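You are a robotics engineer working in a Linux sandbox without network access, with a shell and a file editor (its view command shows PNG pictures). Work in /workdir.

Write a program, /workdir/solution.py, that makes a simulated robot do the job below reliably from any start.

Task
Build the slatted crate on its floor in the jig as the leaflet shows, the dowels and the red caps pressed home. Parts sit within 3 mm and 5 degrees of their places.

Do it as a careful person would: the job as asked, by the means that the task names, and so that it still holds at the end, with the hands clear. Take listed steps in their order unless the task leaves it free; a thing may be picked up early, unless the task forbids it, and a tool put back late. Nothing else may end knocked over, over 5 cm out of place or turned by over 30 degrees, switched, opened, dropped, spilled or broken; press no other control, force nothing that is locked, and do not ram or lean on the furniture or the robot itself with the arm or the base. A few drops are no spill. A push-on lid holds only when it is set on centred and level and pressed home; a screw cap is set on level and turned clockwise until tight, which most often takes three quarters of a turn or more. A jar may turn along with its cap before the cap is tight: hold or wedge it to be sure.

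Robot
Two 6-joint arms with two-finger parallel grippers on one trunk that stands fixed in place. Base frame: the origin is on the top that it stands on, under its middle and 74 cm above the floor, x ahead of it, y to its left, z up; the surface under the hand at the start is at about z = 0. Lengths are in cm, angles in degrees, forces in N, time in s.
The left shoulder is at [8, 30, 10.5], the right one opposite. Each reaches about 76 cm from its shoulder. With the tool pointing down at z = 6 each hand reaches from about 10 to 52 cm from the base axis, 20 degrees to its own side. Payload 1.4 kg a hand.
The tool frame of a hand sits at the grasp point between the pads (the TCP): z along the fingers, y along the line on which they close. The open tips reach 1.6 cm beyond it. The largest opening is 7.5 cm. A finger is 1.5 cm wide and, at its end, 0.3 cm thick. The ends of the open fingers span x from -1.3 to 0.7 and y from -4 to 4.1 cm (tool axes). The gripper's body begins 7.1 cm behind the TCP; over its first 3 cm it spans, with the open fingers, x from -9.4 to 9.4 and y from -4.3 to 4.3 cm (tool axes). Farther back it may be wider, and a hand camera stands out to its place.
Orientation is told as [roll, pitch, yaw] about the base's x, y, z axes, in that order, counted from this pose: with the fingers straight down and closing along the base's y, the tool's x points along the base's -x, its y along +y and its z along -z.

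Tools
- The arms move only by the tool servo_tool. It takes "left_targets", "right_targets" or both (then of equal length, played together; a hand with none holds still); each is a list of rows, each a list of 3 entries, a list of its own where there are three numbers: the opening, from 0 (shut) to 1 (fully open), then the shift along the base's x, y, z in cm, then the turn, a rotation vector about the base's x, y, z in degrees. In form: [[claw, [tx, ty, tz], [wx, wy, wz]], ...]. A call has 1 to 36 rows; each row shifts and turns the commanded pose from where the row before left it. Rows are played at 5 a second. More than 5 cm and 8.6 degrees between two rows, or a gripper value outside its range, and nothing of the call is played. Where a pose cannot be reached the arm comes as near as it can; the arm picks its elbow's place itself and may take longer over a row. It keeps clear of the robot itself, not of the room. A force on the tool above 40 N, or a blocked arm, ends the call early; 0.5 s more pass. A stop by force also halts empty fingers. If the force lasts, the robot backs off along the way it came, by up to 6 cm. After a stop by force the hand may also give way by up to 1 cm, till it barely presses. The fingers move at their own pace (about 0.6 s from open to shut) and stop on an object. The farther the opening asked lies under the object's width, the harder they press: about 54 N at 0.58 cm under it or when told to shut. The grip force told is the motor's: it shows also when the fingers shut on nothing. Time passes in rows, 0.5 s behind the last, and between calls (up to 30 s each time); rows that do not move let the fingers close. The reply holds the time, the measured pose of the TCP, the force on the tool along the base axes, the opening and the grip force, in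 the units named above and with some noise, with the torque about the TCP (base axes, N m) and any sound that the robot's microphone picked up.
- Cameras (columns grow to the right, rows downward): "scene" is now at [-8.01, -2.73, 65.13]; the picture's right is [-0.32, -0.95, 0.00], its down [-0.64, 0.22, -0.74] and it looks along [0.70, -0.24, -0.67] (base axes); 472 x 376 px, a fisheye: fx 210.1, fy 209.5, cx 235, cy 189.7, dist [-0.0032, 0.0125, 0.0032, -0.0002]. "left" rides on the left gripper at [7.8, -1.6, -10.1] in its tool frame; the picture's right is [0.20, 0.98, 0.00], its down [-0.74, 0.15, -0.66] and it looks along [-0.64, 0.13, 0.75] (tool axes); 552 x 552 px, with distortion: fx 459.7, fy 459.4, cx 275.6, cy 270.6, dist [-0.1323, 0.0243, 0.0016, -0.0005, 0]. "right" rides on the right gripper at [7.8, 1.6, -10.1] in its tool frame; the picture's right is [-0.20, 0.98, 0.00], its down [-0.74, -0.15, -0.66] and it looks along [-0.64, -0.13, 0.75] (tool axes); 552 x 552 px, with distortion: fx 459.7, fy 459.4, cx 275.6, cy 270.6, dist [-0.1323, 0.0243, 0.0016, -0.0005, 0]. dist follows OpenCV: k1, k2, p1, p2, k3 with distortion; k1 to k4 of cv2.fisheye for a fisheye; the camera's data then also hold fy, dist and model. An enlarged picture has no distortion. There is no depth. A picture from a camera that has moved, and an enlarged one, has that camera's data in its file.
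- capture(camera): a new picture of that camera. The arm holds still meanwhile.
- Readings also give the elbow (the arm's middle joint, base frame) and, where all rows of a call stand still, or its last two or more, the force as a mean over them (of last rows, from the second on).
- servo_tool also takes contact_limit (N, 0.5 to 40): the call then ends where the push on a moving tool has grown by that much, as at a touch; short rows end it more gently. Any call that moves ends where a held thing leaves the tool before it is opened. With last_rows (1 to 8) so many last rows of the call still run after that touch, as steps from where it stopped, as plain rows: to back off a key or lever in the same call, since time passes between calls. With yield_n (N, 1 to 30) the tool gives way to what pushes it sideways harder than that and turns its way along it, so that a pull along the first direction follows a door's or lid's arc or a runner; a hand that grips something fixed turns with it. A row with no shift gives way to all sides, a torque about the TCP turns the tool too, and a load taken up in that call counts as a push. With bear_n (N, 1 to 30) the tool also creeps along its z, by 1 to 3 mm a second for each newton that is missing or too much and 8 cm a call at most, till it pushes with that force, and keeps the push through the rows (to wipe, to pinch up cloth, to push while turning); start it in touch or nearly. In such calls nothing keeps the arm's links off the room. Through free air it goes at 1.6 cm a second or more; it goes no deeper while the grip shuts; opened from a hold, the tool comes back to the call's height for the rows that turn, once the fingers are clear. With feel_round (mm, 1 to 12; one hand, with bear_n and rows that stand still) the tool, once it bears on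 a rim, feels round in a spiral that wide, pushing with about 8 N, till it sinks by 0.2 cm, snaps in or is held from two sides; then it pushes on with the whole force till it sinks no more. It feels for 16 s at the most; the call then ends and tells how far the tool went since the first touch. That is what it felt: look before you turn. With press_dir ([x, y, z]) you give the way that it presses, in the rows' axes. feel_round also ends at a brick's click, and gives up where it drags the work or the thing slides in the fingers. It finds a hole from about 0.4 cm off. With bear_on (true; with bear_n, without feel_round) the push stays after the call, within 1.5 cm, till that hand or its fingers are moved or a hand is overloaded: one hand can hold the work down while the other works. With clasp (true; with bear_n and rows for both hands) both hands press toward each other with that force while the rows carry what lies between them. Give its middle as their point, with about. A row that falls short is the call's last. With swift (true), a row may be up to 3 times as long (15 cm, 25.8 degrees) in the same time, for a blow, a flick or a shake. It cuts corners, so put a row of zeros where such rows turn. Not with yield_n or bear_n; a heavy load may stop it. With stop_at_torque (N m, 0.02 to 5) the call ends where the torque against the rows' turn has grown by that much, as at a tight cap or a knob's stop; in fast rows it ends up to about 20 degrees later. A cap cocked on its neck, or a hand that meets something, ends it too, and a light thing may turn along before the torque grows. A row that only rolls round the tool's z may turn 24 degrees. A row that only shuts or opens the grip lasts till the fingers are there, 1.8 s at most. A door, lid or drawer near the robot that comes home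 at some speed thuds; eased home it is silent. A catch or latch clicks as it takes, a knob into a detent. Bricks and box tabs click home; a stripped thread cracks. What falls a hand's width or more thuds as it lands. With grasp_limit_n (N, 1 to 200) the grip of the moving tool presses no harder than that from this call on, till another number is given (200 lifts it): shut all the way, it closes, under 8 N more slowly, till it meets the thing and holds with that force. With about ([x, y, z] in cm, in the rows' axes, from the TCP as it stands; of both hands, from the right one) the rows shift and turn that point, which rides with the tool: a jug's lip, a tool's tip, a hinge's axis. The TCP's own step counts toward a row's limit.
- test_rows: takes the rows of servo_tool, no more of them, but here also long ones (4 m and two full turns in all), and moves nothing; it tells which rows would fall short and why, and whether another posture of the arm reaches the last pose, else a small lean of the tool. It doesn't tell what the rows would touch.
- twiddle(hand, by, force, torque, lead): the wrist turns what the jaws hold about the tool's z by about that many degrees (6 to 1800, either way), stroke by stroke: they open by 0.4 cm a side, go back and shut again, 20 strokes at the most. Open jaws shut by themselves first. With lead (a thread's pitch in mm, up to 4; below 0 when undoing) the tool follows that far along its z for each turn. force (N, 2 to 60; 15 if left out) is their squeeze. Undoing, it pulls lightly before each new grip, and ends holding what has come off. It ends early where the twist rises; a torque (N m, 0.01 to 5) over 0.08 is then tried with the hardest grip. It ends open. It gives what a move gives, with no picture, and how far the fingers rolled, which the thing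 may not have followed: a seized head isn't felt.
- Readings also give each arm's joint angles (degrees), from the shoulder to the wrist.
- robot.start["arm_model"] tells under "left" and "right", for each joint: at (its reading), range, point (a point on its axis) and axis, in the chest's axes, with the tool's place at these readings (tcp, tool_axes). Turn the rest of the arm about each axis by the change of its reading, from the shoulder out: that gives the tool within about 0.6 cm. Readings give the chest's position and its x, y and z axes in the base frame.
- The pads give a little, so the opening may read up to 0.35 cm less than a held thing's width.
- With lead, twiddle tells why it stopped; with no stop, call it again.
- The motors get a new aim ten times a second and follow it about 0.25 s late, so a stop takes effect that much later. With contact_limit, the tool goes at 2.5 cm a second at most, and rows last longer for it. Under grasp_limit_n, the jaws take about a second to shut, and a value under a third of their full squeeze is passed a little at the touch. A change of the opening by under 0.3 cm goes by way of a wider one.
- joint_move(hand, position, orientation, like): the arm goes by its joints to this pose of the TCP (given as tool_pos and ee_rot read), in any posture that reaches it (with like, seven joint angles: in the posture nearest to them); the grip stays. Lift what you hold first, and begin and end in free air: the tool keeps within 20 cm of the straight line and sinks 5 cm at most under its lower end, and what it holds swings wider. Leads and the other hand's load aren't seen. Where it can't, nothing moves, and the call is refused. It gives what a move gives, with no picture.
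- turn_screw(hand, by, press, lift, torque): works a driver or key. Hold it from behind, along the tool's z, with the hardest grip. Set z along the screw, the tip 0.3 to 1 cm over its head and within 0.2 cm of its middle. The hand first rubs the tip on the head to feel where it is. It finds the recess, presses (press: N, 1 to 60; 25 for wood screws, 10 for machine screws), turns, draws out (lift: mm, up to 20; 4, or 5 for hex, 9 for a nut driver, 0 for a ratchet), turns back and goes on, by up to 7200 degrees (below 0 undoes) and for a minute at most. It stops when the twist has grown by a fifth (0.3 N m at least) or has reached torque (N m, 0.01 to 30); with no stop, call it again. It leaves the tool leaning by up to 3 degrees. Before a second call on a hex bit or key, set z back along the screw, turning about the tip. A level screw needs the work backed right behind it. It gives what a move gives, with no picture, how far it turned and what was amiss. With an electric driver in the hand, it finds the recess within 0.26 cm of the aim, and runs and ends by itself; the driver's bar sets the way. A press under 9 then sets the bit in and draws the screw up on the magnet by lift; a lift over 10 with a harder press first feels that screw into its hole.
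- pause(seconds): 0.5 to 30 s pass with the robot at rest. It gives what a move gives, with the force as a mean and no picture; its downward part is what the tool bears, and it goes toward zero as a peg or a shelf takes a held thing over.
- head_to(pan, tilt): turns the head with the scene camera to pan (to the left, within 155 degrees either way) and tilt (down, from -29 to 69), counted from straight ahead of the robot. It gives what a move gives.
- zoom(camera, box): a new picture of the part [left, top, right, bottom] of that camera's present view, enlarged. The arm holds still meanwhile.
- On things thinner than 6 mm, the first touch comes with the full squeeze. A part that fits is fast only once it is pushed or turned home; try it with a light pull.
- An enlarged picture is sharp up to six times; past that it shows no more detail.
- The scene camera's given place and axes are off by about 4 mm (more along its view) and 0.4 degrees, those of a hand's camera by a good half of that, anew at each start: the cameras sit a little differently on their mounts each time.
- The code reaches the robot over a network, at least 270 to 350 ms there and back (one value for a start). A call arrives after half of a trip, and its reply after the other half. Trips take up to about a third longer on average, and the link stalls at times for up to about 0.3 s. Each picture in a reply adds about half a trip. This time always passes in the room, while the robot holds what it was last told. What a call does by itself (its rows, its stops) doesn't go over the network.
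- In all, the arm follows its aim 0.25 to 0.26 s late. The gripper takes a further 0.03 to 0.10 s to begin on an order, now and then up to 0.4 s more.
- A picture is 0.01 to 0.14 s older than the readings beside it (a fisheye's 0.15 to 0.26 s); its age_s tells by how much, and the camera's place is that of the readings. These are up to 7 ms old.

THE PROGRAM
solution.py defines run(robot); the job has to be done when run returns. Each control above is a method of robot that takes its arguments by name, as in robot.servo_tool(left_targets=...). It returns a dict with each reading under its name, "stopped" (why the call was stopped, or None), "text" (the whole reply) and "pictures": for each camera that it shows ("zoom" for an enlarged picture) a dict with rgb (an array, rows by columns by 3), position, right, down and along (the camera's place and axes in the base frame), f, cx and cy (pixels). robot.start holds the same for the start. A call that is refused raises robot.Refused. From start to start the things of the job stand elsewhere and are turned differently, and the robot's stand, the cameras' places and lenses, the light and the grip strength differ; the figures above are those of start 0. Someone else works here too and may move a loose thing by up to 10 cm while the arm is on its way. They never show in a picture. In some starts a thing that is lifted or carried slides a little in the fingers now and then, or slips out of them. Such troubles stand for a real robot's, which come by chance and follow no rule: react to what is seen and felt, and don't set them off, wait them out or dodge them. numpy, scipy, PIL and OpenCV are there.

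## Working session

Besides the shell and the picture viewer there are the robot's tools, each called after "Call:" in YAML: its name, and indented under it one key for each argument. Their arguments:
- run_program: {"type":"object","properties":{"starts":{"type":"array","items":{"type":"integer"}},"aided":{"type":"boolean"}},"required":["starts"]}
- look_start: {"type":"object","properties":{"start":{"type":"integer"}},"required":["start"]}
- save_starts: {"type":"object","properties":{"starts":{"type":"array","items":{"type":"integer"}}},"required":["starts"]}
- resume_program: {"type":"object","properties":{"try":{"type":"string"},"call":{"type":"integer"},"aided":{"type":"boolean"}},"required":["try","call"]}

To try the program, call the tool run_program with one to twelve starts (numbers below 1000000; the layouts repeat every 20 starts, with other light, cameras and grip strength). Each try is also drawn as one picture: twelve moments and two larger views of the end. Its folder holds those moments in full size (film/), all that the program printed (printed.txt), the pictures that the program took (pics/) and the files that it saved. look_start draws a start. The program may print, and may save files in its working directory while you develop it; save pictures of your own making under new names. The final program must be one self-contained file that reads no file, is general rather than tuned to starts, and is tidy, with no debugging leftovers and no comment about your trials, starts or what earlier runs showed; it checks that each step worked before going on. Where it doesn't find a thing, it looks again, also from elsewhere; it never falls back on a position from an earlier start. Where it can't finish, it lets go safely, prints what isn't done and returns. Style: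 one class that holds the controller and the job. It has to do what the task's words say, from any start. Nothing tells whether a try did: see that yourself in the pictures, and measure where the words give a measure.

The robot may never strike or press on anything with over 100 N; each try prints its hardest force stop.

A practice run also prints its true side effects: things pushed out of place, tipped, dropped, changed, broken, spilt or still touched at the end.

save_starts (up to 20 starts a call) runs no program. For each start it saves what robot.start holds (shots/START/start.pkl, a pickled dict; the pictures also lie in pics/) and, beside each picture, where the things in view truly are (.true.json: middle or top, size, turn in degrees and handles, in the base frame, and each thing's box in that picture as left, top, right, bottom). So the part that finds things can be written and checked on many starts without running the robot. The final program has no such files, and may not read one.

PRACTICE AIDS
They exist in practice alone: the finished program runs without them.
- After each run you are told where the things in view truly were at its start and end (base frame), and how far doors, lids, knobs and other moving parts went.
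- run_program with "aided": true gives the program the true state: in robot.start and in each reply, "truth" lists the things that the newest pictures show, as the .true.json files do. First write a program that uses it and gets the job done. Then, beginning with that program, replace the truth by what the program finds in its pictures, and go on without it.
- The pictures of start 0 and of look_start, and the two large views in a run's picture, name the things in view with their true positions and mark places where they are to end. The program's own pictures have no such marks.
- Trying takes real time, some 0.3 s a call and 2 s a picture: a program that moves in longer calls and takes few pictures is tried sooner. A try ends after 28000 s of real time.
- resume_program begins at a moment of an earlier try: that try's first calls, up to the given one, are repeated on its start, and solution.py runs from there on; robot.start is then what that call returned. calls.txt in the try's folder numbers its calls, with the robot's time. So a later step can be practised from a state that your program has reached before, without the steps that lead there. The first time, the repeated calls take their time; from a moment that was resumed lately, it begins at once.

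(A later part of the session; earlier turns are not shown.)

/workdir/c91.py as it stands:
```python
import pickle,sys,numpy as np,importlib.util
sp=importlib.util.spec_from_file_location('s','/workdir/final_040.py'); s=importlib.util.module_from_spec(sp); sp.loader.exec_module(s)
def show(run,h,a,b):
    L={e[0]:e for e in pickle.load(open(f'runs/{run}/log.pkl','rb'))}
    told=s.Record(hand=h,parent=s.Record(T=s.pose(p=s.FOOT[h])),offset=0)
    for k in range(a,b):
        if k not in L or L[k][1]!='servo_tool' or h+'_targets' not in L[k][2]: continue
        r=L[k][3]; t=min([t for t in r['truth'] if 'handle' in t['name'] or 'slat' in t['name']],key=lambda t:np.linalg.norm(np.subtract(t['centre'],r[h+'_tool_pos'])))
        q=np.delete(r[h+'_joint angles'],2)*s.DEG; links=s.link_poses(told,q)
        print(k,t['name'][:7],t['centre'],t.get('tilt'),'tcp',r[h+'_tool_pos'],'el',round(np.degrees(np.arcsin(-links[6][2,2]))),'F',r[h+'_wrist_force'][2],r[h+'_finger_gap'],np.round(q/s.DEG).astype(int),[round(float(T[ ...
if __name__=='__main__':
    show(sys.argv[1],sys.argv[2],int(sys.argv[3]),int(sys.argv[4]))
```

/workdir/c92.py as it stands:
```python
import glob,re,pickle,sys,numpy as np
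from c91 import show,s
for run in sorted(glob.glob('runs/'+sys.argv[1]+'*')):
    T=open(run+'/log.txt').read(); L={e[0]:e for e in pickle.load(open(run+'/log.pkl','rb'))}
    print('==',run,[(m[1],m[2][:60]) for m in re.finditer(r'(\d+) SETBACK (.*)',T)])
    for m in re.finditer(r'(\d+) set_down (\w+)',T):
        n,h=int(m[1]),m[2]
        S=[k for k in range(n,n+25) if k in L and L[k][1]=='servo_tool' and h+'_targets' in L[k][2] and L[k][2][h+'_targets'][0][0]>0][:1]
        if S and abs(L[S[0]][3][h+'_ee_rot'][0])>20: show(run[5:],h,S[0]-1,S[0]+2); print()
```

Call:
run_program:
  starts: [1105,1110,1113,1117]
  aided: true

```text
start 1105: the program ran to its end; ended at 916 s after 361 calls; force stops 0; side effects: none; picture: runs/044_start1105/film.png
truly, at the start (base frame, cm): long drilled slat middle [14.9, 6.2, 0.8], turned -84.0 degrees; long drilled slat middle [38.2, 15.6, 0.8], turned 91.0 degrees; short drilled slat middle [9.6, -43.8, 0.8], turned -27.0 degrees; short drilled slat middle [29.5, -45.1, 0.8], turned 72.0 degrees; green slat middle [27.1, 12.3, 0.8], turned -87.0 degrees; green slat middle [43.9, 11.0, 0.8], turned -94.0 degrees; short drilled slat middle [3.9, -56.0, 0.8], turned -155.0 degrees; short drilled slat middle [37.0, -46.3, 0.8], turned -86.0 degrees; long drilled slat middle [48.8, 1.5, 0.8], turned -90.0 degrees; long drilled slat middle [32.6, 9.7, 0.8], turned -90.0 degrees; crate handle middle [15.3, -23.5, 2.3], turned -102.0 degrees; crate handle middle [51.8, -43.8, 2.3], turned 27.0 degrees; corner dowel middle [23.8, -61.0, 6.8], turned -90.0 degrees; corner dowel middle [28.8, -61.0, 6.8], turned -90.0 degrees; corner dowel middle [33.8, -61.0, 6.8], turned -90.0 degrees; corner dowel middle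 [38.8, -61.0, 6.8], turned -90.0 degrees
truly, at the end (base frame, cm): long drilled slat middle [14.9, 6.2, 0.8], turned -84.0 degrees; long drilled slat middle [38.2, 15.6, 0.8], turned 91.0 degrees; short drilled slat middle [9.6, -43.8, 0.8], turned -27.0 degrees; short drilled slat middle [29.5, -45.1, 0.8], turned 72.0 degrees; green slat middle [27.1, 12.3, 0.8], turned -87.0 degrees; green slat middle [43.9, 11.0, 0.8], turned -94.0 degrees; short drilled slat middle [3.9, -56.0, 0.8], turned -155.0 degrees; short drilled slat middle [37.0, -46.3, 0.8], turned -86.0 degrees; long drilled slat middle [48.8, 1.5, 0.8], turned -90.0 degrees; long drilled slat middle [32.6, 9.7, 0.8], turned -90.0 degrees; crate handle middle [15.3, -23.5, 2.3], turned -102.0 degrees; crate handle middle [14.9, -65.9, 2.3], turned -90.0 degrees; corner dowel middle [23.8, -61.0, 6.8], turned -90.0 degrees; corner dowel middle [28.8, -61.0, 6.8], turned -90.0 degrees; corner dowel middle [33.8, -61.0, 6.8], turned -90.0 degrees; corner dowel middle [38.8, -61.0, 6.8], turned -90.0 degrees
A handle slipped from the right hand.
A handle slipped from the right hand.
FAIL KeyboardInterrupt() calls 361 pics 145 real 845 cpu 108 left 20

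start 1110: the program ran to its end; ended at 724 s after 298 calls; force stops 0; side effects: none; picture: runs/044_start1110/film.png
truly, at the start (base frame, cm): long drilled slat middle [22.3, 10.0, 0.8], turned -90.0 degrees; long drilled slat middle [13.3, -5.2, 0.8], turned 92.0 degrees; short drilled slat middle [27.7, -46.2, 0.8], turned -60.0 degrees; short drilled slat middle [56.9, -62.7, 0.8], turned 168.0 degrees; green slat middle [28.1, 8.8, 0.8], turned -85.0 degrees; green slat middle [44.5, 10.1, 0.8], turned -96.0 degrees; short drilled slat middle [12.9, -46.3, 0.8], turned -119.0 degrees; short drilled slat middle [37.1, -45.7, 0.8], turned -89.0 degrees; long drilled slat middle [49.8, 10.0, 0.8], turned -90.0 degrees; long drilled slat middle [37.5, 13.6, 0.8], turned -98.0 degrees; crate handle middle [57.3, -31.6, 2.3], turned -131.0 degrees; crate handle middle [54.4, -50.5, 2.3], turned -23.0 degrees; corner dowel middle [23.8, -61.0, 6.8], turned -90.0 degrees; corner dowel middle [33.8, -61.0, 6.8], turned -90.0 degrees; corner dowel middle [38.8, -61.0, 6.8], turned -90.0 degrees; dowel cap middle [20.8, -12.9, 1.1], turned -84.0 degrees
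truly, at the end (base frame, cm): long drilled slat middle [22.3, 10.0, 0.8], turned -90.0 degrees; long drilled slat middle [13.3, -5.2, 0.8], turned 92.0 degrees; short drilled slat middle [27.7, -46.2, 0.8], turned -60.0 degrees; short drilled slat middle [56.9, -62.8, 0.8], turned 168.0 degrees; green slat middle [28.1, 8.8, 0.8], turned -85.0 degrees; green slat middle [44.5, 10.1, 0.8], turned -96.0 degrees; short drilled slat middle [12.9, -46.3, 0.8], turned -119.0 degrees; short drilled slat middle [37.1, -45.7, 0.8], turned -89.0 degrees; long drilled slat middle [49.8, 10.0, 0.8], turned -90.0 degrees; long drilled slat middle [37.5, 13.6, 0.8], turned -98.0 degrees; crate handle middle [57.1, -30.1, 2.3], turned -138.0 degrees; crate handle middle [15.0, -65.8, 2.3], turned -90.0 degrees; corner dowel middle [23.8, -61.0, 6.8], turned -90.0 degrees; corner dowel middle [28.8, -61.0, 6.8], turned -90.0 degrees; corner dowel middle [33.8, -61.0, 6.8], turned -90.0 degrees; corner dowel middle [38.8, -61.0, 6.8], turned -90.0 degrees
FAIL KeyboardInterrupt() calls 298 pics 118 real 670 cpu 53 left 20

start 1113: the program ran to its end; ended at 803 s after 339 calls; force stops 0; side effects: none; picture: runs/044_start1113/film.png
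truly, at the start (base frame, cm): long drilled slat middle [10.1, 54.6, 0.8], turned -100.0 degrees; long drilled slat middle [38.5, 58.6, 0.8], turned -89.0 degrees; short drilled slat middle [35.0, 5.3, 0.8], turned 102.0 degrees; short drilled slat middle [46.3, 7.0, 0.8], turned 90.0 degrees; green slat middle [27.7, 61.1, 0.8], turned -92.0 degrees; green slat middle [45.0, 58.1, 0.8], turned -93.0 degrees; short drilled slat middle [19.2, 9.6, 0.8], turned 117.0 degrees; short drilled slat middle [58.5, 15.0, 0.8], turned 144.0 degrees; long drilled slat middle [50.5, 60.4, 0.8], turned -90.0 degrees; long drilled slat middle [33.1, 64.2, 0.8], turned -89.0 degrees; crate handle middle [37.4, -14.9, 2.3], turned 5.0 degrees; crate handle middle [51.9, -5.9, 2.3], turned 167.0 degrees; corner dowel middle [23.8, -11.0, 6.8], turned -90.0 degrees; corner dowel middle [28.8, -11.0, 6.8], turned -90.0 degrees; corner dowel middle [33.8, -11.0, 6.8], turned -90.0 degrees; corner dowel middle [38.8, -11.0, 6.8], turned -90.0 degrees
truly, at the end (base frame, cm): long drilled slat middle [9.9, 54.7, 0.8], turned -99.0 degrees; long drilled slat middle [38.5, 58.6, 0.8], turned -89.0 degrees; short drilled slat middle [35.0, 5.3, 0.8], turned 102.0 degrees; short drilled slat middle [46.3, 7.0, 0.8], turned 90.0 degrees; green slat middle [27.7, 61.1, 0.8], turned -92.0 degrees; green slat middle [45.0, 58.1, 0.8], turned -93.0 degrees; short drilled slat middle [19.2, 9.6, 0.8], turned 117.0 degrees; short drilled slat middle [58.5, 15.0, 0.8], turned 144.0 degrees; long drilled slat middle [50.5, 60.4, 0.8], turned -90.0 degrees; long drilled slat middle [33.1, 64.2, 0.8], turned -89.0 degrees; crate handle middle [37.4, -14.9, 2.3], turned 5.0 degrees; crate handle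 middle [15.7, 64.0, 1.1], turned -111.0 degrees; corner dowel middle [23.8, -11.0, 6.8], turned -90.0 degrees; corner dowel middle [28.8, -11.0, 6.8], turned -90.0 degrees; corner dowel middle [33.8, -11.0, 6.8], turned -90.0 degrees; corner dowel middle [38.8, -11.0, 6.8], turned -90.0 degrees
Stopped because the handle isn't where it was. Not done: dowel, dowel, dowel, dowel, long slat, long slat, short slat, short slat, green slat, green slat, short slat, short slat, long slat, long slat, handle, handle, cap, cap, cap, cap.
done calls 339 pics 133 real 731 cpu 73 left 20

start 1117: the program ran to its end; ended at 1017 s after 1079 calls; force stops 0; side effects: cr slat5a is still touched; picture: runs/044_start1117/film.png
truly, at the start (base frame, cm): long drilled slat middle [11.5, 58.0, 0.8], turned 17.0 degrees; long drilled slat middle [39.2, 60.0, 0.8], turned -95.0 degrees; short drilled slat middle [35.3, 0.9, 0.8], turned -72.0 degrees; short drilled slat middle [44.7, 3.3, 0.8], turned 86.0 degrees; green slat middle [28.1, 63.3, 0.8], turned -87.0 degrees; green slat middle [44.3, 60.0, 0.8], turned -90.0 degrees; short drilled slat middle [18.4, 7.0, 0.8], turned -66.0 degrees; short drilled slat middle [57.9, 0.5, 0.8], turned 116.0 degrees; long drilled slat middle [48.7, 68.3, 0.8], turned -89.0 degrees; long drilled slat middle [33.1, 59.7, 0.8], turned -91.0 degrees; crate handle middle [4.7, 13.6, 2.3], turned 122.0 degrees; crate handle middle [57.5, 21.1, 2.3], turned -141.0 degrees; corner dowel middle [23.8, -11.0, 6.8], turned -90.0 degrees; corner dowel middle [28.8, -11.0, 6.8], turned -90.0 degrees; corner dowel middle [33.8, -11.0, 6.8], turned -90.0 degrees; corner dowel middle [38.8, -11.0, 6.8], turned -90.0 degrees
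truly, at the end (base frame, cm): long drilled slat middle [11.5, 58.0, 0.8], turned 17.0 degrees; long drilled slat middle [39.2, 60.0, 0.8], turned -95.0 degrees; short drilled slat middle [35.3, 0.9, 0.8], turned -72.0 degrees; short drilled slat middle [44.7, 3.3, 0.8], turned 86.0 degrees; green slat middle [28.1, 63.3, 0.8], turned -87.0 degrees; green slat middle [44.3, 60.0, 0.8], turned -90.0 degrees; short drilled slat middle [18.4, 7.0, 0.8], turned -66.0 degrees; short drilled slat middle [57.9, 0.5, 0.8], turned 117.0 degrees; long drilled slat middle [48.7, 68.3, 0.8], turned -89.0 degrees; long drilled slat middle [33.1, 59.7, 0.8], turned -91.0 degrees; crate handle middle [9.3, 0.1, 7.1], turned -90.0 degrees; crate handle middle [57.5, 21.1, 2.3], turned -141.0 degrees; corner dowel middle [23.8, -11.0, 6.8], turned -90.0 degrees; corner dowel middle [28.8, -11.0, 6.8], turned -90.0 degrees; corner dowel middle [33.8, -11.0, 6.8], turned -90.0 degrees; corner dowel middle [38.8, -11.0, 6.8], turned -90.0 degrees
FAIL KeyboardInterrupt() calls 1079 pics 112 real 987 cpu 68 left 20
```

```bash
cd /workdir && cp final_040.py solution.py; python c92.py 044 | cut -c1-330 | sed 's/ tcp \[[^]]*\]//; s/\] \[[^]]*\]$/]/; s/crate h//' | grep .
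```

```text
== runs/044_start1105 [('91', 'the right arm stopped (stopped in row 1 (right hand): the he'), ('103', 'no handle was within reach @ get fetch'), ('111', 'no handle was within reach @ get fetch'), ('163', 'no handle was within reach @ get fetch'), ('196', 'the right arm stopped (stopped in row 1 (right hand): the he'), ('276', '
129  [51.1, -39.3, 2.6] 23 el 22 F 2.5 4.5 [ 10  31 116 -12 148 -41]
130  [51.1, -39.1, 2.5] 19 el 21 F 3.9 5.58 [ 10  31 116 -13 149 -42]
131  [50.4, -37.9, 2.3] 0 el 21 F -1.7 5.58 [ 15  26 122 -14 150 -41]
182  [50.9, -39.2, 2.6] 23 el 21 F 3.4 4.5 [ 11  31 116 -12 149 -40]
183  [50.9, -39.0, 2.5] 18 el 20 F 2.5 5.58 [ 11  31 116 -13 150 -40]
184  [50.4, -38.0, 2.3] 0 el 21 F -1.8 5.58 [ 16  25 122 -12 150 -40]
243  [51.0, -39.1, 2.6] 23 el 21 F 4.1 4.5 [ 11  31 117 -13 149 -40]
244  [50.9, -39.0, 2.5] 21 el 20 F 5.1 5.58 [ 11  31 116 -13 150 -40]
245  [50.3, -37.9, 2.3] 0 el 20 F -2.0 5.62 [ 16  25 122 -13 150 -40]
293  [50.9, -39.1, 2.6] 23 el 22 F 2.2 4.5 [ 11  31 116 -12 149 -40]
294  [50.8, -38.9, 2.5] 18 el 20 F 3.0 5.58 [ 11  31 116 -12 150 -40]
295  [50.2, -37.8, 2.3] 0 el 20 F -2.4 5.58 [ 16  25 122 -12 151 -40]
342  [51.0, -39.2, 2.6] 23 el 22 F 3.7 4.5 [ 10  30 117 -14 148 -42]
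343  [51.0, -39.0, 2.5] 20 el 20 F 2.0 5.58 [ 10  30 117 -15 149 -42]
344  [50.3, -37.8, 2.3] 0 el 20 F -2.0 5.62 [ 15  25 123 -15 149 -42]
== runs/044_start1110 [('78', "the handle isn't where it was @ get fetch pick check_lying"), ('218', "the handle isn't where it was @ get fetch pick check_lying")]
122  [51.0, -50.8, 2.6] 23 el 22 F 4.4 4.48 [ -5  44  91  10 153 -31]
123  [51.0, -50.7, 2.5] 20 el 21 F 1.2 5.58 [ -5  44  91  10 154 -32]
124  [50.9, -49.3, 2.3] 0 el 22 F -2.3 5.6 [  0  40  96  10 154 -31]
166  [51.0, -50.9, 2.6] 23 el 22 F 3.0 4.48 [ -5  44  91  10 153 -31]
167  [50.9, -50.8, 2.5] 21 el 21 F 3.4 5.56 [ -5  44  91   9 154 -32]
168  [50.8, -49.5, 2.3] 0 el 21 F -0.9 5.6 [  0  40  97   9 154 -32]
212  [50.9, -50.8, 2.6] 23 el 22 F 4.1 4.48 [ -5  44  91  11 153 -30]
213  [50.8, -54.3, 1.1] 99 el 21 F 2.1 5.58 [ -5  44  91  10 154 -31]
214  [50.8, -54.3, 1.1] 99 el 22 F -1.5 5.6 [ -1  40  96  11 154 -30]
233  [47.9, -47.8, 2.6] 27 el 23 F 2.7 4.46 [ -1  39  97  18 155 -12]
234  [47.9, -47.5, 2.5] 20 el 22 F 2.8 5.56 [ -1  39  97  17 156 -13]
235  [48.2, -46.4, 2.3] 0 el 22 F -3.0 5.56 [  4  35 102  18 156 -12]
278  [50.9, -50.7, 2.6] 24 el 22 F 2.5 4.48 [ -5  44  91  11 153 -31]
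279  [50.9, -50.6, 2.5] 22 el 21 F 1.8 5.58 [ -5  44  91  10 154 -31]
280  [50.7, -49.2, 2.3] 0 el 22 F -1.8 5.6 [  0  40  97  10 154 -31]
== runs/044_start1113 [('142', "the handle isn't where it was @ get fetch pick check_lying"), ('170', 'the handle has moved @ get fetch pick check_lying'), ('181', "the fingers didn't close on the handle @ get fetch pick grip"), ('260', "the handle isn't where it was @ get fetch pick check_lying"), ('286', "the handle isn't wher
132  [54.0, 2.9, 2.5] 42 el 42 F 3.1 4.49 [ 44  43  83  11 112 -58]
133  [56.6, 2.9, 1.1] 99 el 42 F 2.4 5.6 [ 44  43  83  10 113 -58]
134  [56.6, 2.9, 1.1] 99 el 42 F -1.7 5.6 [ 46  36  90  10 113 -58]
160  [54.1, -9.1, 2.4] 47 el 22 F 2.9 4.55 [ 36  40 101 -25  61 -80]
161  [56.4, -10.0, 1.1] 99 el 22 F 0.9 5.57 [ 36  40 101 -26  61 -80]
162  [56.4, -10.0, 1.1] 99 el 23 F -1.9 5.57 [ 34  33 109 -26  61 -80]
203  [54.2, -3.0, 2.5] 33 el 25 F 2.0 4.47 [ 20  33 113 -21  48 -90]
204  [53.9, -3.1, 2.6] 25 el 24 F 3.4 5.57 [ 20  33 113 -22  47 -90]
205  [52.8, -3.8, 2.3] 0 el 24 F -2.4 5.57 [ 17  27 119 -22  47 -90]
253  [18.0, 63.0, 2.5] 42 el 39 F 3.5 4.49 [-50  36  90  58 141  16]
254  [16.0, 63.9, 1.2] 92 el 39 F 2.0 5.6 [-50  36  90  58 141  16]
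255  [16.0, 63.9, 1.2] 92 el 39 F -1.1 5.6 [-46  30  92  58 141  16]
279  [18.0, 63.0, 2.5] 42 el 40 F 3.3 4.49 [-52  43  79  70 139  22]
280  [15.8, 64.0, 1.1] 99 el 40 F 2.7 5.6 [-52  43  79  70 139  21]
281  [15.8, 64.0, 1.1] 99 el 40 F -0.1 5.6 [-47  38  80  70 139  22]
305  [17.9, 63.0, 2.5] 41 el 39 F 4.1 4.49 [-51  35  91  56 141  16]
306  [15.8, 64.0, 1.1] 96 el 39 F 3.7 5.57 [-50  35  91  56 141  16]
307  [15.8, 64.0, 1.1] 96 el 39 F -0.9 5.6 [-46  30  94  56 141  16]
331  [17.7, 63.2, 2.5] 41 el 38 F 2.7 4.49 [-51  43  79  70 141  22]
332  [15.7, 64.0, 1.1] 94 el 38 F 0.0 5.6 [-52  43  79  70 141  22]
333  [15.7, 64.0, 1.1] 94 el 39 F -1.8 5.6 [-47  38  81  70 141  22]
== runs/044_start1117 [('250', "the handle isn't where it was @ get fetch pick check_lying"), ('287', "the handle isn't where it was @ get fetch pick check_lying"), ('334', "the handle isn't where it was @ get fetch pick check_lying"), ('458', "the robot's own body is in the way @ get fetch pick"), ('635', "the robot's own body 
240  [54.0, -5.8, 2.5] 30 el 19 F 3.4 4.52 [ 18  29 127 -47  73  78]
241  [55.5, -4.3, 1.7] 75 el 18 F 3.1 5.62 [ 18  29 127 -48  72  79]
242  [55.5, -4.3, 1.7] 75 el 19 F -3.6 5.62 [ 16  22 135 -47  72  79]
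272  [17.8, 48.1, 2.5] 32 el 21 F 3.8 4.48 [-11  15 134  58 157  47]
273  [14.9, 49.4, 1.1] 99 el 20 F 1.7 5.56 [-11  15 134  58 157  46]
274  [14.9, 49.4, 1.1] 99 el 21 F -1.0 5.56 [  2   6 140  58 157  46]
321  [18.0, 51.1, 2.6] 24 el 20 F 3.7 4.48 [-20  26 124  63 156  34]
322  [18.0, 51.0, 2.5] 21 el 19 F 2.3 5.56 [-20  26 124  63 158  33]
323  [18.9, 50.0, 2.3] 0 el 19 F -1.1 5.6 [ -9  21 128  63 158  33]
563  [11.9, -3.0, 2.6] 33 el 25 F 4.4 4.48 [ 49   3 152 -19  36  26]
564  [12.2, -2.8, 2.6] 25 el 25 F 0.2 5.6 [ 49   3 152 -19  36  26]
565  [13.3, -2.3, 2.3] 0 el 23 F -1.8 5.6 [ 42  -8 160 -20  36  26]
```

```bash
cd /workdir && diff -r src_040 src; cat src/n_handle.py
```

```text
diff -r src_040/e_grips.py src/e_grips.py
5a6
> DRAWN_OUT = -3.5 * EZ                                             # takes a finger out from under a part
34a36,40
> def is_underhand(tool):
>     """Whether the tool is rolled so far that one finger is under its load."""
>     return abs(tool[2, 1]) > 0.4
> 
> 
60c66,69
<     """Holds from above on a fallen part. They cost the less, the more they come from its top."""
---
>     """Holds from above on a fallen part. They cost the less, the more they come from its top.
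> 
>     A bar on its side is taken by its upper half, so that its far edge can be set on the table.
>     """
69a79
>         depth = 0.4 if shape.reach and up[1] else half[2] + 0.22 * (shape.name == "dowel")
73c83
<             hold = lying @ skimming(tool, 2.4, -half[2] - 0.22 * (shape.name == "dowel"))
---
>             hold = lying @ skimming(tool, 2.4, -depth)
113c123
< def letting_go(shape, hold):
---
> def letting_go(shape, hold, least_tilt):
118c128
<     poses = [pose(turn(axis * tilt * DEG)) for tilt in range(0, 180, 3)]
---
>     poses = [pose(turn(axis * tilt * DEG)) for tilt in range(least_tilt, 180, 3)]
121,125c131,139
<     for T in poses:
<         level = min(carry(T, shape.hull)[:, 2].min(), carry(T @ hold, body.tips)[:, 2].min())
<         if carry(T @ hold, body.bulges)[:, 2].min() > level + 0.6 + 4 * (1 - T[2, 2]).clip(0, 0.2):
<             break
<     return shifted(T, -carry(T, middle_of(shape)) * [1, 1, 0] - level * EZ)
---
> 
>     def level(T):
>         return min(carry(T, shape.hull)[:, 2].min(), carry(T @ hold, body.tips)[:, 2].min())
> 
>     def cramp(T):
>         return max(0.0, level(T) + 0.6 + 4 * (1 - T[2, 2]).clip(0, 0.2) - carry(T @ hold, body.bulges)[:, 2].min())
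> 
>     T = min(poses, key=cramp)
>     return shifted(T, -carry(T, middle_of(shape)) * [1, 1, 0] - level(T) * EZ)
diff -r src_040/k_model.py src/k_model.py
23c23
< TRIES = 8
---
> TRIES = 16
diff -r src_040/n_handle.py src/n_handle.py
215,216c215,216
<         if abs(tool[2, 1]) > 0.4:
<             self.glide(arm, shifted(tool, -3.8 * tool[:3, 2]), 0.5, learn=0)
---
>         if is_underhand(tool):
>             self.nudge(arm, EZ, carry(tool, EZ + DRAWN_OUT), 0)
261,262c261,262
<     def plan_set_down(self, arm, goal):
<         """A pose in which to let go of the load, and the one it will lie in, fit to be picked for the goal."""
---
>     def plan_set_down(self, arm, goal, least_tilt):
>         """A pose in which to let go of the load, and the one it will lie in, fit to be picked for the goal; or None."""
266c266,268
<         tipped = letting_go(shape, inverse(held))
---
>         tipped = letting_go(shape, inverse(held), least_tilt)
>         if shape.reach and is_fallen(shape, tipped):
>             taker = self.arms[OTHER[arm.hand]]
272a275,279
>         def has_leeway(T):
>             tool = T @ inverse(held)
>             q = joints_for(arm, tool) if is_underhand(tool) else None
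>             return q is None or joint_room(arm, reaching(arm, q, EZ, carry(tool, EZ + DRAWN_OUT))) > 3 * DEG
> 
274c281
<             poses = [T @ tipped for T in alike(SHAPES["cap" if shape.name == "cap" else "long"], spot)]
---
>             poses = filter(has_leeway, alike(SHAPES["cap" if shape.name == "cap" else "long"], spot) @ tipped)
290,292c297
<         if best is None:
<             raise RuntimeError(f"there is no room to put the {shape.label} down")
<         return best[1:]
---
>         return best and best[1:]
295,297c300,308
<         """Lays the load on the table. One that is held sideways is tipped so that it falls upright."""
<         thing = arm.load
<         spot, lying = self.plan_set_down(arm, goal)
---
>         """Lays the load on the table.
> 
>         One that is held sideways is set on its edge so that it falls upright, or else left for the other arm to do so.
>         """
>         thing, sideways = arm.load, is_sideways(inverse(arm.load.T))
>         plans = (self.plan_set_down(arm, goal, tilt) for tilt in ((0, 42, 90) if sideways else (0,)))
>         spot, lying = next(filter(None, plans), (None, None))
>         if spot is None:
>             raise RuntimeError(f"there is no room to put the {thing.shape.label} down")
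300,305c311,312
<         self.glide(arm, shifted(spot, 0.08 * EZ) @ inverse(thing.T), 0.8, learn=0)
<         if is_sideways(inverse(thing.T)):
<             pivot = min(carry(spot, thing.shape.hull), key=lambda corner: corner[2])
<             swing = pose(turn(unit(np.cross(spot[:3, 2], EZ)) * 12 * DEG), pivot)
<             with suppress(RuntimeError):
<                 self.glide(arm, swing @ shifted(self.where(arm), -pivot), 0.6, learn=0)
---
>         rise = -0.25 - carry(spot, thing.shape.hull)[:, 2].min() if sideways else 0.08
>         self.glide(arm, shifted(spot, rise * EZ) @ inverse(thing.T), 0.8, learn=0)
diff -r src_040/o_mend.py src/o_mend.py
151,157c151,164
<         for T in guesses:
<             with self.supposing():
<                 thing = self.new_thing(kind, T, 0.4, (9 * DEG, 2.5 * DEG, 2.5 * DEG) if shape.reach else 4 * DEG)
<                 fits = [self.sight(view, thing, 0.4) for view in (views[-1], views[0])]
<             if fits[0] and fits[1] is not False and (fits[1] or len(views) > 2):
<                 trials.append((sum((fit.hits - 0.45).sum() for fit in fits if fit), thing.T))
<         for worth, T in sorted(trials, key=lambda trial: -trial[0]):
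---
> 
>         def try_poses(poses):
>             for T in poses:
>                 with self.supposing():
>                     thing = self.new_thing(kind, T, 0.4, (9 * DEG, 2.5 * DEG, 2.5 * DEG) if shape.reach else 4 * DEG)
>                     fits = [self.sight(view, thing, 0.4) for view in (views[-1], views[0])]
>                 if fits[0] and fits[1] is not False and (fits[1] or len(views) > 2):
>                     trials.append((sum((fit.hits - 0.45).sum() for fit in fits if fit), thing.T))
>             trials.sort(key=lambda trial: -trial[0])
> 
>         try_poses(guesses)
>         if trials and shape.reach:
>             try_poses(poses_along(shape, trials[0][1][:3, 3], trials[0][1][:3, 0]))
>         for worth, T in trials:
    # ------------------------------------------------------------ picking up and putting down
    # A goal lists the tracks that would do for a part, each with its cost. A track is a list of the part's poses.

    def way_out(self, arm, T, moves, gap, balls):
        """The first of these moves (inward, up, tilt) that takes the tool clear from a pose; the pose it ends in."""
        inward = unit((FOOT[arm.hand] - T[:3, 3]) * [1, 1, 0])
        for margin, (back, up, tilt) in itertools.product((1.1, 0.3), moves):
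            end = pose(turn(np.cross(EZ, inward) * tilt * DEG) @ T[:3, :3], T[:3, 3] + back * inward + up * EZ)
            if self.posture(arm, end, [gap], balls, margin) is not None and all(
                    self.posture(arm, U, [gap], balls, 0.15) is not None for U in straight(T, end, 1.2)[:-1]):
                return end
        return None

    def plan_pick(self, arm, thing, hold, scene, limit):
        """The cheapest way, under a limit, for an arm to get this hold on a thing where it lies; or None."""
        shape, lying, options = thing.shape, self.where(thing), []
        for cost, T in grasps(shape, lying, hold, scene.leans):
            q = self.posture(arm, T, [], None)
            if q is not None:
                options.append((cost + strain(arm, q) / 2 + self.dislike(arm, q), T, q))
        width = width_in(shape, hold)
        racked = shape.name == "dowel" and not is_fallen(shape, lying)
        lifts = [(0, RACK_TOP + 0.8 - lying[2, 3], 0)] if racked else APPROACHES
        for cost, T, q in sorted(options, key=lambda entry: entry[0]):
            if cost >= limit or self.room(arm, q, width, scene.others) < 0.25:
                continue
            skew, roll = np.abs(T[:3, 1] @ lying[:3, :3])[::2] * bool(shape.reach)
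            for gap in [7.0] if skew > 0.1 else [3.6] if 0.07 < roll < 0.5 else max(width, 2.4) + np.array([2, 1.2]):
                if self.room(arm, q, gap, scene.all) >= 0.25:
                    above = self.way_out(arm, T, APPROACHES, gap, scene.all)
                    lift = None if above is None else self.way_out(arm, T, lifts, width, scene.others)
                    if lift is not None and all(self.allows(arm, U, gap, scene.spare) for U in (T, above, lift)):
                        return Record(cost=cost, arm=arm, thing=thing, gap=gap, above=above, lift=lift, grasp=T)
        return None

    def dislike(self, arm, q):
        """The cost of a posture that is like those in which the arm has had a setback."""
        return sum(2.0 for other in arm.shunned if size(q - other) < 14 * DEG)

    def plan_place(self, arm, shape, hold, goal, balls, margin=1.0):
        """The goal's best track for an arm with this hold, with its cost; or None."""
        options, width = [], width_in(shape, hold)
        for cost, track in goal:
            postures = list(itertools.takewhile(lambda q: q is not None and joint_room(arm, q) > 3 * DEG * margin,
                                                (joints_for(arm, T @ hold) for T in track)))
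            if len(postures) == len(track):
                cramp = max(0.0, 8 - elbow_room((track @ hold)[:, :3, 3]).min()) / 2
                options.append((cost + cramp + max(strain(arm, q) + self.dislike(arm, q) for q in postures),
                                track, postures))
        for cost, track, postures in sorted(options, key=lambda entry: entry[0]):
            if all(self.room(arm, q, width + extra, balls) > 0.3 * margin for q in postures for extra in (0, 1)):
                return cost, track
        return None

    def plan_fetch(self, things, goal=None, last_resort=False):
        """The cheapest pick of one of these things; with a goal, one whose hold also serves there."""
        best, least = None, np.inf
        leans, spare = (ALL_LEANS, 0.0) if last_resort else (SLIGHT_LEANS if goal else STEEP_LEANS, 0.7)
        for thing in things:
            scene = Record(all=self.obstacles(), others=self.obstacles(thing), leans=leans, spare=spare)
            lying = self.where(thing)
            for (cost, hold), arm in itertools.product(holds(thing.shape, lying), self.arms.values()):
                if size(lying[:3, 3] - FOOT[arm.hand]) > 76 or cost >= least or goal and is_sideways(hold):
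                    continue
                place = self.plan_place(arm, thing.shape, hold, goal, scene.others) if goal else (0.0,)
                if place is not None and cost + place[0] < least:
                    pick = self.plan_pick(arm, thing, hold, scene, least - cost - place[0])
                    if pick is not None:
                        pick.cost += cost + place[0]
                        best, least = pick, pick.cost
        return best

    def loosen_lying(self, thing, shift, angle):
        """Admits that a thing may have leant over where it is stuck in, or slid on what it lies on."""
        R = self.where(thing)[:3, :3]
        propped = np.abs(R[2]).max() < math.cos(2 * DEG)
        if thing.parent is not None:
            self.loosen(thing, (shift / 5, shift / 5, 0), (angle, angle, 0))
        else:
            self.loosen(thing, shift * (EX + EY + propped * EZ), angle * (EZ + propped * (EX + EY)), axes=R.T)

    def check_lying(self, arm, thing, planned, *others):
        """Sees that a thing is still about where a pick was planned; returns the change of its pose."""
        view = self.hand_view(arm)
        self.study(view, thing, *others)
        self.loosen_lying(thing, 0.15, DEG)
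        seen = self.sight(view, thing, 0.35)
        if not seen:
            self.loosen_lying(thing, 0.6, 3 * DEG)
            seen = self.sight(view, thing, 0.4) or self.sight(self.scene_view(planned[:3, 3], 15), thing, 0.4)
        spine = carry(self.where(thing), np.outer(np.arange(1.5 - thing.shape.reach, thing.shape.reach - 1, 0.5), EX))
        hollow = seen and len(seen.marks) < 45 and len(arm.shunned) < 2 and shows_table(view, spine) > 2
        if not thing.fitted and (hollow or not seen):
            thing.missed = LOST
            raise RuntimeError(f"the {thing.shape.label} isn't where it was")
        if size((self.where(thing) - planned)[:3, 3]) > 1.0 or size((self.where(thing) - planned)[:3, 0]) > 0.1:
            raise RuntimeError(f"the {thing.shape.label} has moved")
        return self.where(thing) @ inverse(planned)

    def pick(self, plan):
        """Looks at the thing on the way down and grips it; lifts a loose one and sees how it lies in the fingers."""
        arm, thing = plan.arm, plan.thing
        planned = self.where(thing)
        self.attempt = arm, joints_for(arm, plan.grasp)
        self.make_way(arm, [joints_for(arm, T) for T in (plan.above, plan.grasp, plan.lift)])
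        if not all(self.allows(arm, T, plan.gap) for T in (plan.grasp, plan.above, plan.lift)):
            raise RuntimeError("the robot's own body is in the way")
        self.travel(arm, joints_for(arm, plan.above), plan.gap)
        change = self.check_lying(arm, thing, planned)
        self.glide(arm, change @ straight(plan.grasp, plan.above, 0.5)[5])
        change = self.check_lying(arm, thing, planned, *self.things)
        self.glide(arm, change @ plan.grasp)
        self.settle(arm, EZ, carry(change @ plan.grasp, EZ), 0.07 if thing.parent else 0.12)
        self.grip(arm, thing)
        if not thing.fitted:
            if self.is_in_the_way(thing):
                self.raise_load(arm)
            else:
                self.glide(arm, shifted(change @ plan.lift, self.draw_out(arm)), 0.8)
            self.check_load(arm)
        return arm

    def draw_out(self, arm):
        """Slides the load sideways if it reaches under the raised plate of an arm's foot; returns that shift."""
        if clearance(placed(arm.load.shape.solid, self.where(arm.load)), stand_balls()) > 0.3:
            return ORIGIN
        T, balls = shifted(self.where(arm), 0.8 * EZ), self.obstacles()

        def worth(shift):
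            q = joints_for(arm, shifted(T, shift))
            return -9 if q is None else min(self.room(arm, q, arm.gap, balls, arm.load), 0.8) - size(shift) / 20

        shift = max((length * way for length in (1, 2, 3, 4) for way in circle(12)), key=worth)
        self.say("  draw out", shift, worth(shift))  #DEV
        self.glide(arm, shifted(T, shift), 0.5, learn=0)
        return shift

    def grip(self, arm, thing):
        """Shuts the fingers on a thing, which centres it between the pads and squares it, but for a bar's roll."""
        shape = thing.shape
        arm.width = width_in(shape, inverse(self.where(thing)) @ self.where(arm))
        self.set_fingers(arm, 0.0)
        if abs(arm.gap + 0.12 - arm.width) > 0.3:
            self.set_fingers(arm, 0.0)
        if abs(arm.gap + 0.12 - arm.width) > 0.3:
            thing.missed = LOST
            raise RuntimeError(f"the fingers didn't close on the {shape.label}")
        tool = self.where(arm)
        T = inverse(tool) @ self.where(thing)
        across = unit(EY - T[:3, 2] * T[1, 2])
        if shape.reach or abs(T[1, 2]) > 0.7:
            across = max((*T[:3, 1:3].T, *-T[:3, 1:3].T), key=lambda axis: axis[1])
        axis = np.cross(across, EY)
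        pivot = EZ + across * ((carry(T, middle_of(shape)) - EZ) @ across)
        swing = unit(axis) * math.asin(size(axis))
        roll = swing @ T[:3, 0] if shape.reach else 0.0
        R = turn(swing - 0.6 * roll * T[:3, 0])
        self.attach(thing, arm, tool @ pose(R, pivot * [1, 0, 1] - R @ pivot) @ T, 0.03 + abs(roll) / 3, 0.7 * DEG)
        self.loosen(thing, 0, 0.35 * roll * EX)
        arm.load, arm.doubts, thing.missed = thing, 2 * (abs(roll) > 9 * DEG), 0
        self.loosen_load(arm, 0.12, 1.5 * DEG)

    def loosen_load(self, arm, shift, angle, skew=0.07):
        """A held thing can slide along the pads and turn about the line between them; askew, it turns any way."""
        T = arm.load.T
        skew += 4 * min(abs(T[1, 2]), size(T[1, :2]))
        self.loosen(arm.load, (shift, 0.003, shift), (angle * skew, angle, angle * skew),
                    axes=T[:3, :3].T, pivot=carry(inverse(T), 0.7 * EZ))

    def check_load(self, arm):
        """Makes sure that the hand still has its load and finds its pose in the fingers; returns the picture."""
        thing = arm.load
        if arm.gap < arm.width - 0.5:
            raise RuntimeError(f"the {thing.shape.label} slipped out of the fingers")
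        view = self.hand_view(arm)
        self.loosen_load(arm, 0.03, 0.4 * DEG)
        if self.sight(view, thing, 0.33) is False:
            self.find_in_hand(arm, self.outside_views(arm) + [view])
        return view

    def outside_views(self, arm):
        """Pictures of a hand's load and what is under it, by the other hand if it is out and by the scene camera."""
        other, point, work = self.arms[OTHER[arm.hand]], self.where(arm.load)[:3, 3], self.on_floor(5 * EZ)
        views = [] if self.is_parked(other) else [self.hand_view(other)]
        return views + [self.scene_view(point + (work - point) / max(3, size(work - point) / 5), 15)]

    def find_in_hand(self, arm, views):
        """Finds by these pictures how a load lies that may have slid or turned far in the fingers."""
        thing = arm.load

        def suppose(change):
            if change is not None:
                angle, slide = change
                thing.T = hinge(1, angle * DEG, EZ) @ shifted(thing.T, -EZ) @ pose(p=slide * EX)
                self.loosen(thing, 0.06, (0.3 + 4 * EX * bool(thing.shape.reach)) * DEG, anew=True)
                self.loosen_load(arm, 0.5, 3 * DEG, 0.5)

        turns = {(angle, 0): 0.33 + abs(angle) / 700 for angle in range(-54, 55, 6)}
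        slides = {(angle, share * thing.shape.reach): 0.4 for angle in (-8, 0, 8) for share in np.linspace(-1, 1, 14)}
        if not any(self.adopt_likeliest(thing, views, suppose, {None: 0.2, **hurdles}) for hurdles in (turns, slides)):
            raise RuntimeError(f"the {thing.shape.label} lies askew in the fingers")

    def carry_to(self, arm, track):
        """Takes the load to the start of a track, with the other arm out of the way of all of it."""
        postures = [joints_for(arm, T @ inverse(arm.load.T)) for T in track]
        self.attempt = arm, postures[0]
        self.make_way(arm, postures)
        self.travel(arm, postures[0])

    def release(self, arm, parent, T, shift, angle):
        """Opens the fingers a little, and draws them out if one is under the load. That is then expected at T."""
        thing, arm.load, tool = arm.load, None, self.where(arm)
        self.attach(thing, parent, T, shift, angle)
        self.set_fingers(arm, arm.width + 1.0)
        if is_underhand(tool):
            self.nudge(arm, EZ, carry(tool, EZ + DRAWN_OUT), 0)

    def withdraw(self, arm):
        """Opens the fingers as far as there is room and takes the hand straight out from the work."""
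        balls, q, T = self.obstacles(), self.true_joints(arm), self.where(arm)
        gap = max((arm.opening, 3.8, 4.6), key=lambda gap: round(self.room(arm, q, gap, balls), 1) + gap / 100)
        if gap > arm.opening + 0.3:
            self.set_fingers(arm, gap)
        out = self.way_out(arm, T, APPROACHES, arm.opening, balls)
        if out is None:
            out = tool_pose(arm, q + DETOURS[0])
        self.make_way(arm, [joints_for(arm, out)])
        self.glide(arm, out, 1.2, learn=0)

    def fetch(self, kind, goal):
        """Gets a part of this kind in hand, held so that it can go to the goal, by way of the table if need be."""
        for _ in range(5):
            arm = next((arm for arm in self.arms.values() if arm.load), None)
            if arm is None:
                parts = self.loose(kind)
                parts = [part for part in parts if self.is_in_the_way(part)] or parts
                plan = self.plan_fetch(parts, goal) or self.plan_fetch(parts)
                plan = plan or self.plan_fetch(parts, last_resort=True)
                if plan is None:
                    self.drag_nearer(parts)
                    raise RuntimeError(f"no {SHAPES[kind].label} was within reach")
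                arm = self.pick(plan)
            wanted, hold = arm.load.shape.name == kind, inverse(arm.load.T)
            sound = wanted and (arm.doubts < 2 or kind == "dowel") and not is_sideways(hold)
            if sound and self.plan_place(arm, SHAPES[kind], hold, goal, self.obstacles(), 0.4):
                return arm
            self.set_down(arm, goal if wanted else None)
        raise RuntimeError(f"no hold on the {SHAPES[kind].label} serves")

    def bare_spots(self, shape):
        """Places and headings on the bare table at which a part can lie with room round it."""
        balls, half = self.obstacles(), np.ptp(shape.hull, axis=0).max() / 2 - 1.2
        taken = KDTree(np.r_[balls[balls[:, 2] < 8, :2], self.unsafe[:, :2]])
        line, spots, found = np.outer(np.linspace(-half, half, 9), EX), lattice((9, -66, 0), (54, 66, 0), 3.0), []
        spots = spots[np.minimum(*(size(spots - foot) for foot in FOOT.values())) > 19]
        for yaw in np.arange(0, 180, 22.5 if half > 1 else 180) * DEG:
            room = taken.query((spots[:, None] + carry(hinge(2, yaw), line))[..., :2])[0].min(1)
            found += [(max(0.0, 5.5 - r), hinge(2, yaw, p)) for p, r in zip(spots, room) if r > 3.4]
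        return found

    def plan_set_down(self, arm, goal, least_tilt):
        """A pose in which to let go of the load, and the one it will lie in, fit to be picked for the goal; or None."""
        thing, shape, balls = arm.load, arm.load.shape, self.obstacles()
        taker = self.nearest_arms(goal[0][1][-1][:3, 3])[0] if goal else arm
        held, best, tried = thing.T, None, 0
        tipped = letting_go(shape, inverse(held), least_tilt)
        if shape.reach and is_fallen(shape, tipped):
            taker = self.arms[OTHER[arm.hand]]

        def rank(entry):
            mine, theirs = (entry[1][:3, 3] - FOOT[one.hand] for one in (arm, taker))
            radial = abs(unit(theirs) @ entry[1][:3, 0])
            return 3 * entry[0] + abs(size(theirs) - 34) + abs(size(mine) - 36) / 2 - 6 * radial

        def has_leeway(T):
            tool = T @ inverse(held)
            q = joints_for(arm, tool) if is_underhand(tool) else None
            return q is None or joint_room(arm, reaching(arm, q, EZ, carry(tool, EZ + DRAWN_OUT))) > 3 * DEG

        for _, spot in sorted(self.bare_spots(shape), key=rank):
            poses = filter(has_leeway, alike(SHAPES["cap" if shape.name == "cap" else "long"], spot) @ tipped)
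            place = self.plan_place(arm, shape, inverse(held), [(0.0, descent(T, 4.5, 0.3)) for T in poses], balls)
            if place is None:
                continue
            T = shifted(place[1][-1], -0.3 * EZ)
            middle = carry(T, middle_of(shape)) * [1, 1, 0]
            lying = T if is_fallen(shape, tipped) else upright(T, middle - shape.hull[:, 2].min() * EZ)
            thing.parent, thing.T, arm.load = None, lying, None
            try:
                plan = goal and self.plan_fetch([thing], goal)
            finally:
                thing.parent, thing.T, arm.load = arm, held, thing
            cost, tried = plan.cost if plan else 99, tried + 1
            best = (cost, T, lying) if best is None or cost < best[0] else best
            if goal is None or best[0] < 2 + tried / 3 or tried > 30:
                break
        return best and best[1:]

    def set_down(self, arm, goal=None):
        """Lays the load on the table.

        One that is held sideways is set on its edge so that it falls upright, or else left for the other arm to do so.
        """
        thing, sideways = arm.load, is_sideways(inverse(arm.load.T))
        plans = (self.plan_set_down(arm, goal, tilt) for tilt in ((0, 42, 90) if sideways else (0,)))
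        spot, lying = next(filter(None, plans), (None, None))
        if spot is None:
            raise RuntimeError(f"there is no room to put the {thing.shape.label} down")
        self.carry_to(arm, descent(spot, 4.5, 0.3))
        self.study(self.check_load(arm), thing)
        rise = -0.25 - carry(spot, thing.shape.hull)[:, 2].min() if sideways else 0.08
        self.glide(arm, shifted(spot, rise * EZ) @ inverse(thing.T), 0.8, learn=0)
        self.release(arm, None, lying, 0.01, 0.002)
        self.loosen_lying(thing, *((1.0, 8 * DEG) if spot[2, 2] < 0.99 else (0.3, 2 * DEG)))
        self.withdraw(arm)
        self.study(self.hand_view(arm))

    def set_down_loads(self):
        for arm in self.arms.values():
            if arm.load:
                self.set_down(arm)

    def strokes(self, shape, cap):
        """The goal of a slat that is to push a cap away from an arm's foot, to where there is room to grip it."""
        start, balls, goal = self.where(cap)[:3, 3] * [1, 1, 0], self.obstacles(cap), []
        balls = balls[size(balls[:, :3] - start) < 45]
        taken = KDTree(np.r_[balls[balls[:, 2] < 8, :2], self.unsafe[:, :2]])
        for way in circle(24):
            path = start + np.outer(np.arange(1, 18), way)
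            room = taken.query(path[:, :2])[0]
            passable = np.logical_and.accumulate(room > min(2.2, taken.query(start[:2])[0] - 0.05))
            costs = np.arange(len(path)) / 8 + (5 - room).clip(0) + (3.5 - elbow_room(path)).clip(0)
            costs[~passable | (room < 2.7) | (elbow_room(path) < 0.4)] = np.inf
            for side, tilt, overhang in RAKES if costs.min() < np.inf else ():
                track = stroke(shape, start, path[costs.argmin()], side, tilt * DEG, overhang)
                gap = min(clearance(placed(shape.solid, T), balls) for T in track[:2] + straight(track[1], track[-2]))
                if gap > 0.4:
                    cost = costs.min() + (tilt / 18) ** 2 + 1 / gap + 1.5 / overhang
                    goal += [(cost, [T @ hinge(2, spin) for T in track]) for spin in (0, math.pi)]
        return sorted(goal, key=lambda entry: entry[0])[:120]

    def plan_rake(self):
        """A cap that lies too close to an arm's foot, the strokes that free it, and the pick of a slat for them."""
        for cap, kind in itertools.product(self.loose("cap"), ("long", "green", "short")):
            if elbow_room(self.where(cap)[:3, 3]) < 0 and self.loose(kind):
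                goal = self.strokes(SHAPES[kind], cap)
                plan = goal and self.plan_fetch(self.loose(kind), goal)
                if plan:
                    return cap, goal, plan
        return None

    def rake(self, cap, goal, plan):
        """Pushes a cap with a slat, lays the slat down, and sees where the cap has got to."""
        arm = self.pick(plan)
        slat, start = arm.load, self.where(cap)
        balls = self.obstacles()
        places = filter(None, (self.plan_place(arm, slat.shape, inverse(slat.T), [way], balls, 0.4) for way in goal))
        for cost, track in sorted(places, key=lambda place: place[0]):
            if all(self.allows(arm, T @ inverse(slat.T), arm.width, 0.3) for T in track[:3]):
                break
        else:
            raise RuntimeError(f"the {slat.shape.label} is held badly for pushing a cap")
        self.say("  rake", cost, start[:3, 3], track[1][:3, 3], track[-2][:3, 3], track[1][:3, 0] * 10)  #DEV
        self.carry_to(arm, track)
        self.loosen_load(arm, 0.1, DEG)
        self.study(self.check_load(arm), slat)
        self.study(self.scene_view(track[1][:3, 3], 18))
        cap.missed = LOST
        for T in (track[1], track[-2], track[-1]):
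            self.glide(arm, T @ inverse(slat.T), 0.5)
        push = (track[-2] - track[1])[:3, 3]
        self.attach(cap, None, shifted(start, push - 0.9 * unit(push)), 0.01, 0.002)
        self.loosen_lying(cap, 0.8, 0.0)
        arm.shunned.append(self.attempt[1])
        self.set_down(arm)
        if self.post(arm, cap.T[:3, 3] + lattice((-2, -2, 1), (2, 2, 1), 2), (18, 24, 32), (45, 60, 75)):
            self.study(self.hand_view(arm))

    def rake_out(self):
        """Gets the caps away from the arms' feet while there is a slat to do it with."""
        for _ in range(6):
            self.set_down_loads()
            self.find_lost(self.todo[-1])
            work = self.plan_rake()
            if work is None:
                return
            self.rake(*work)
```

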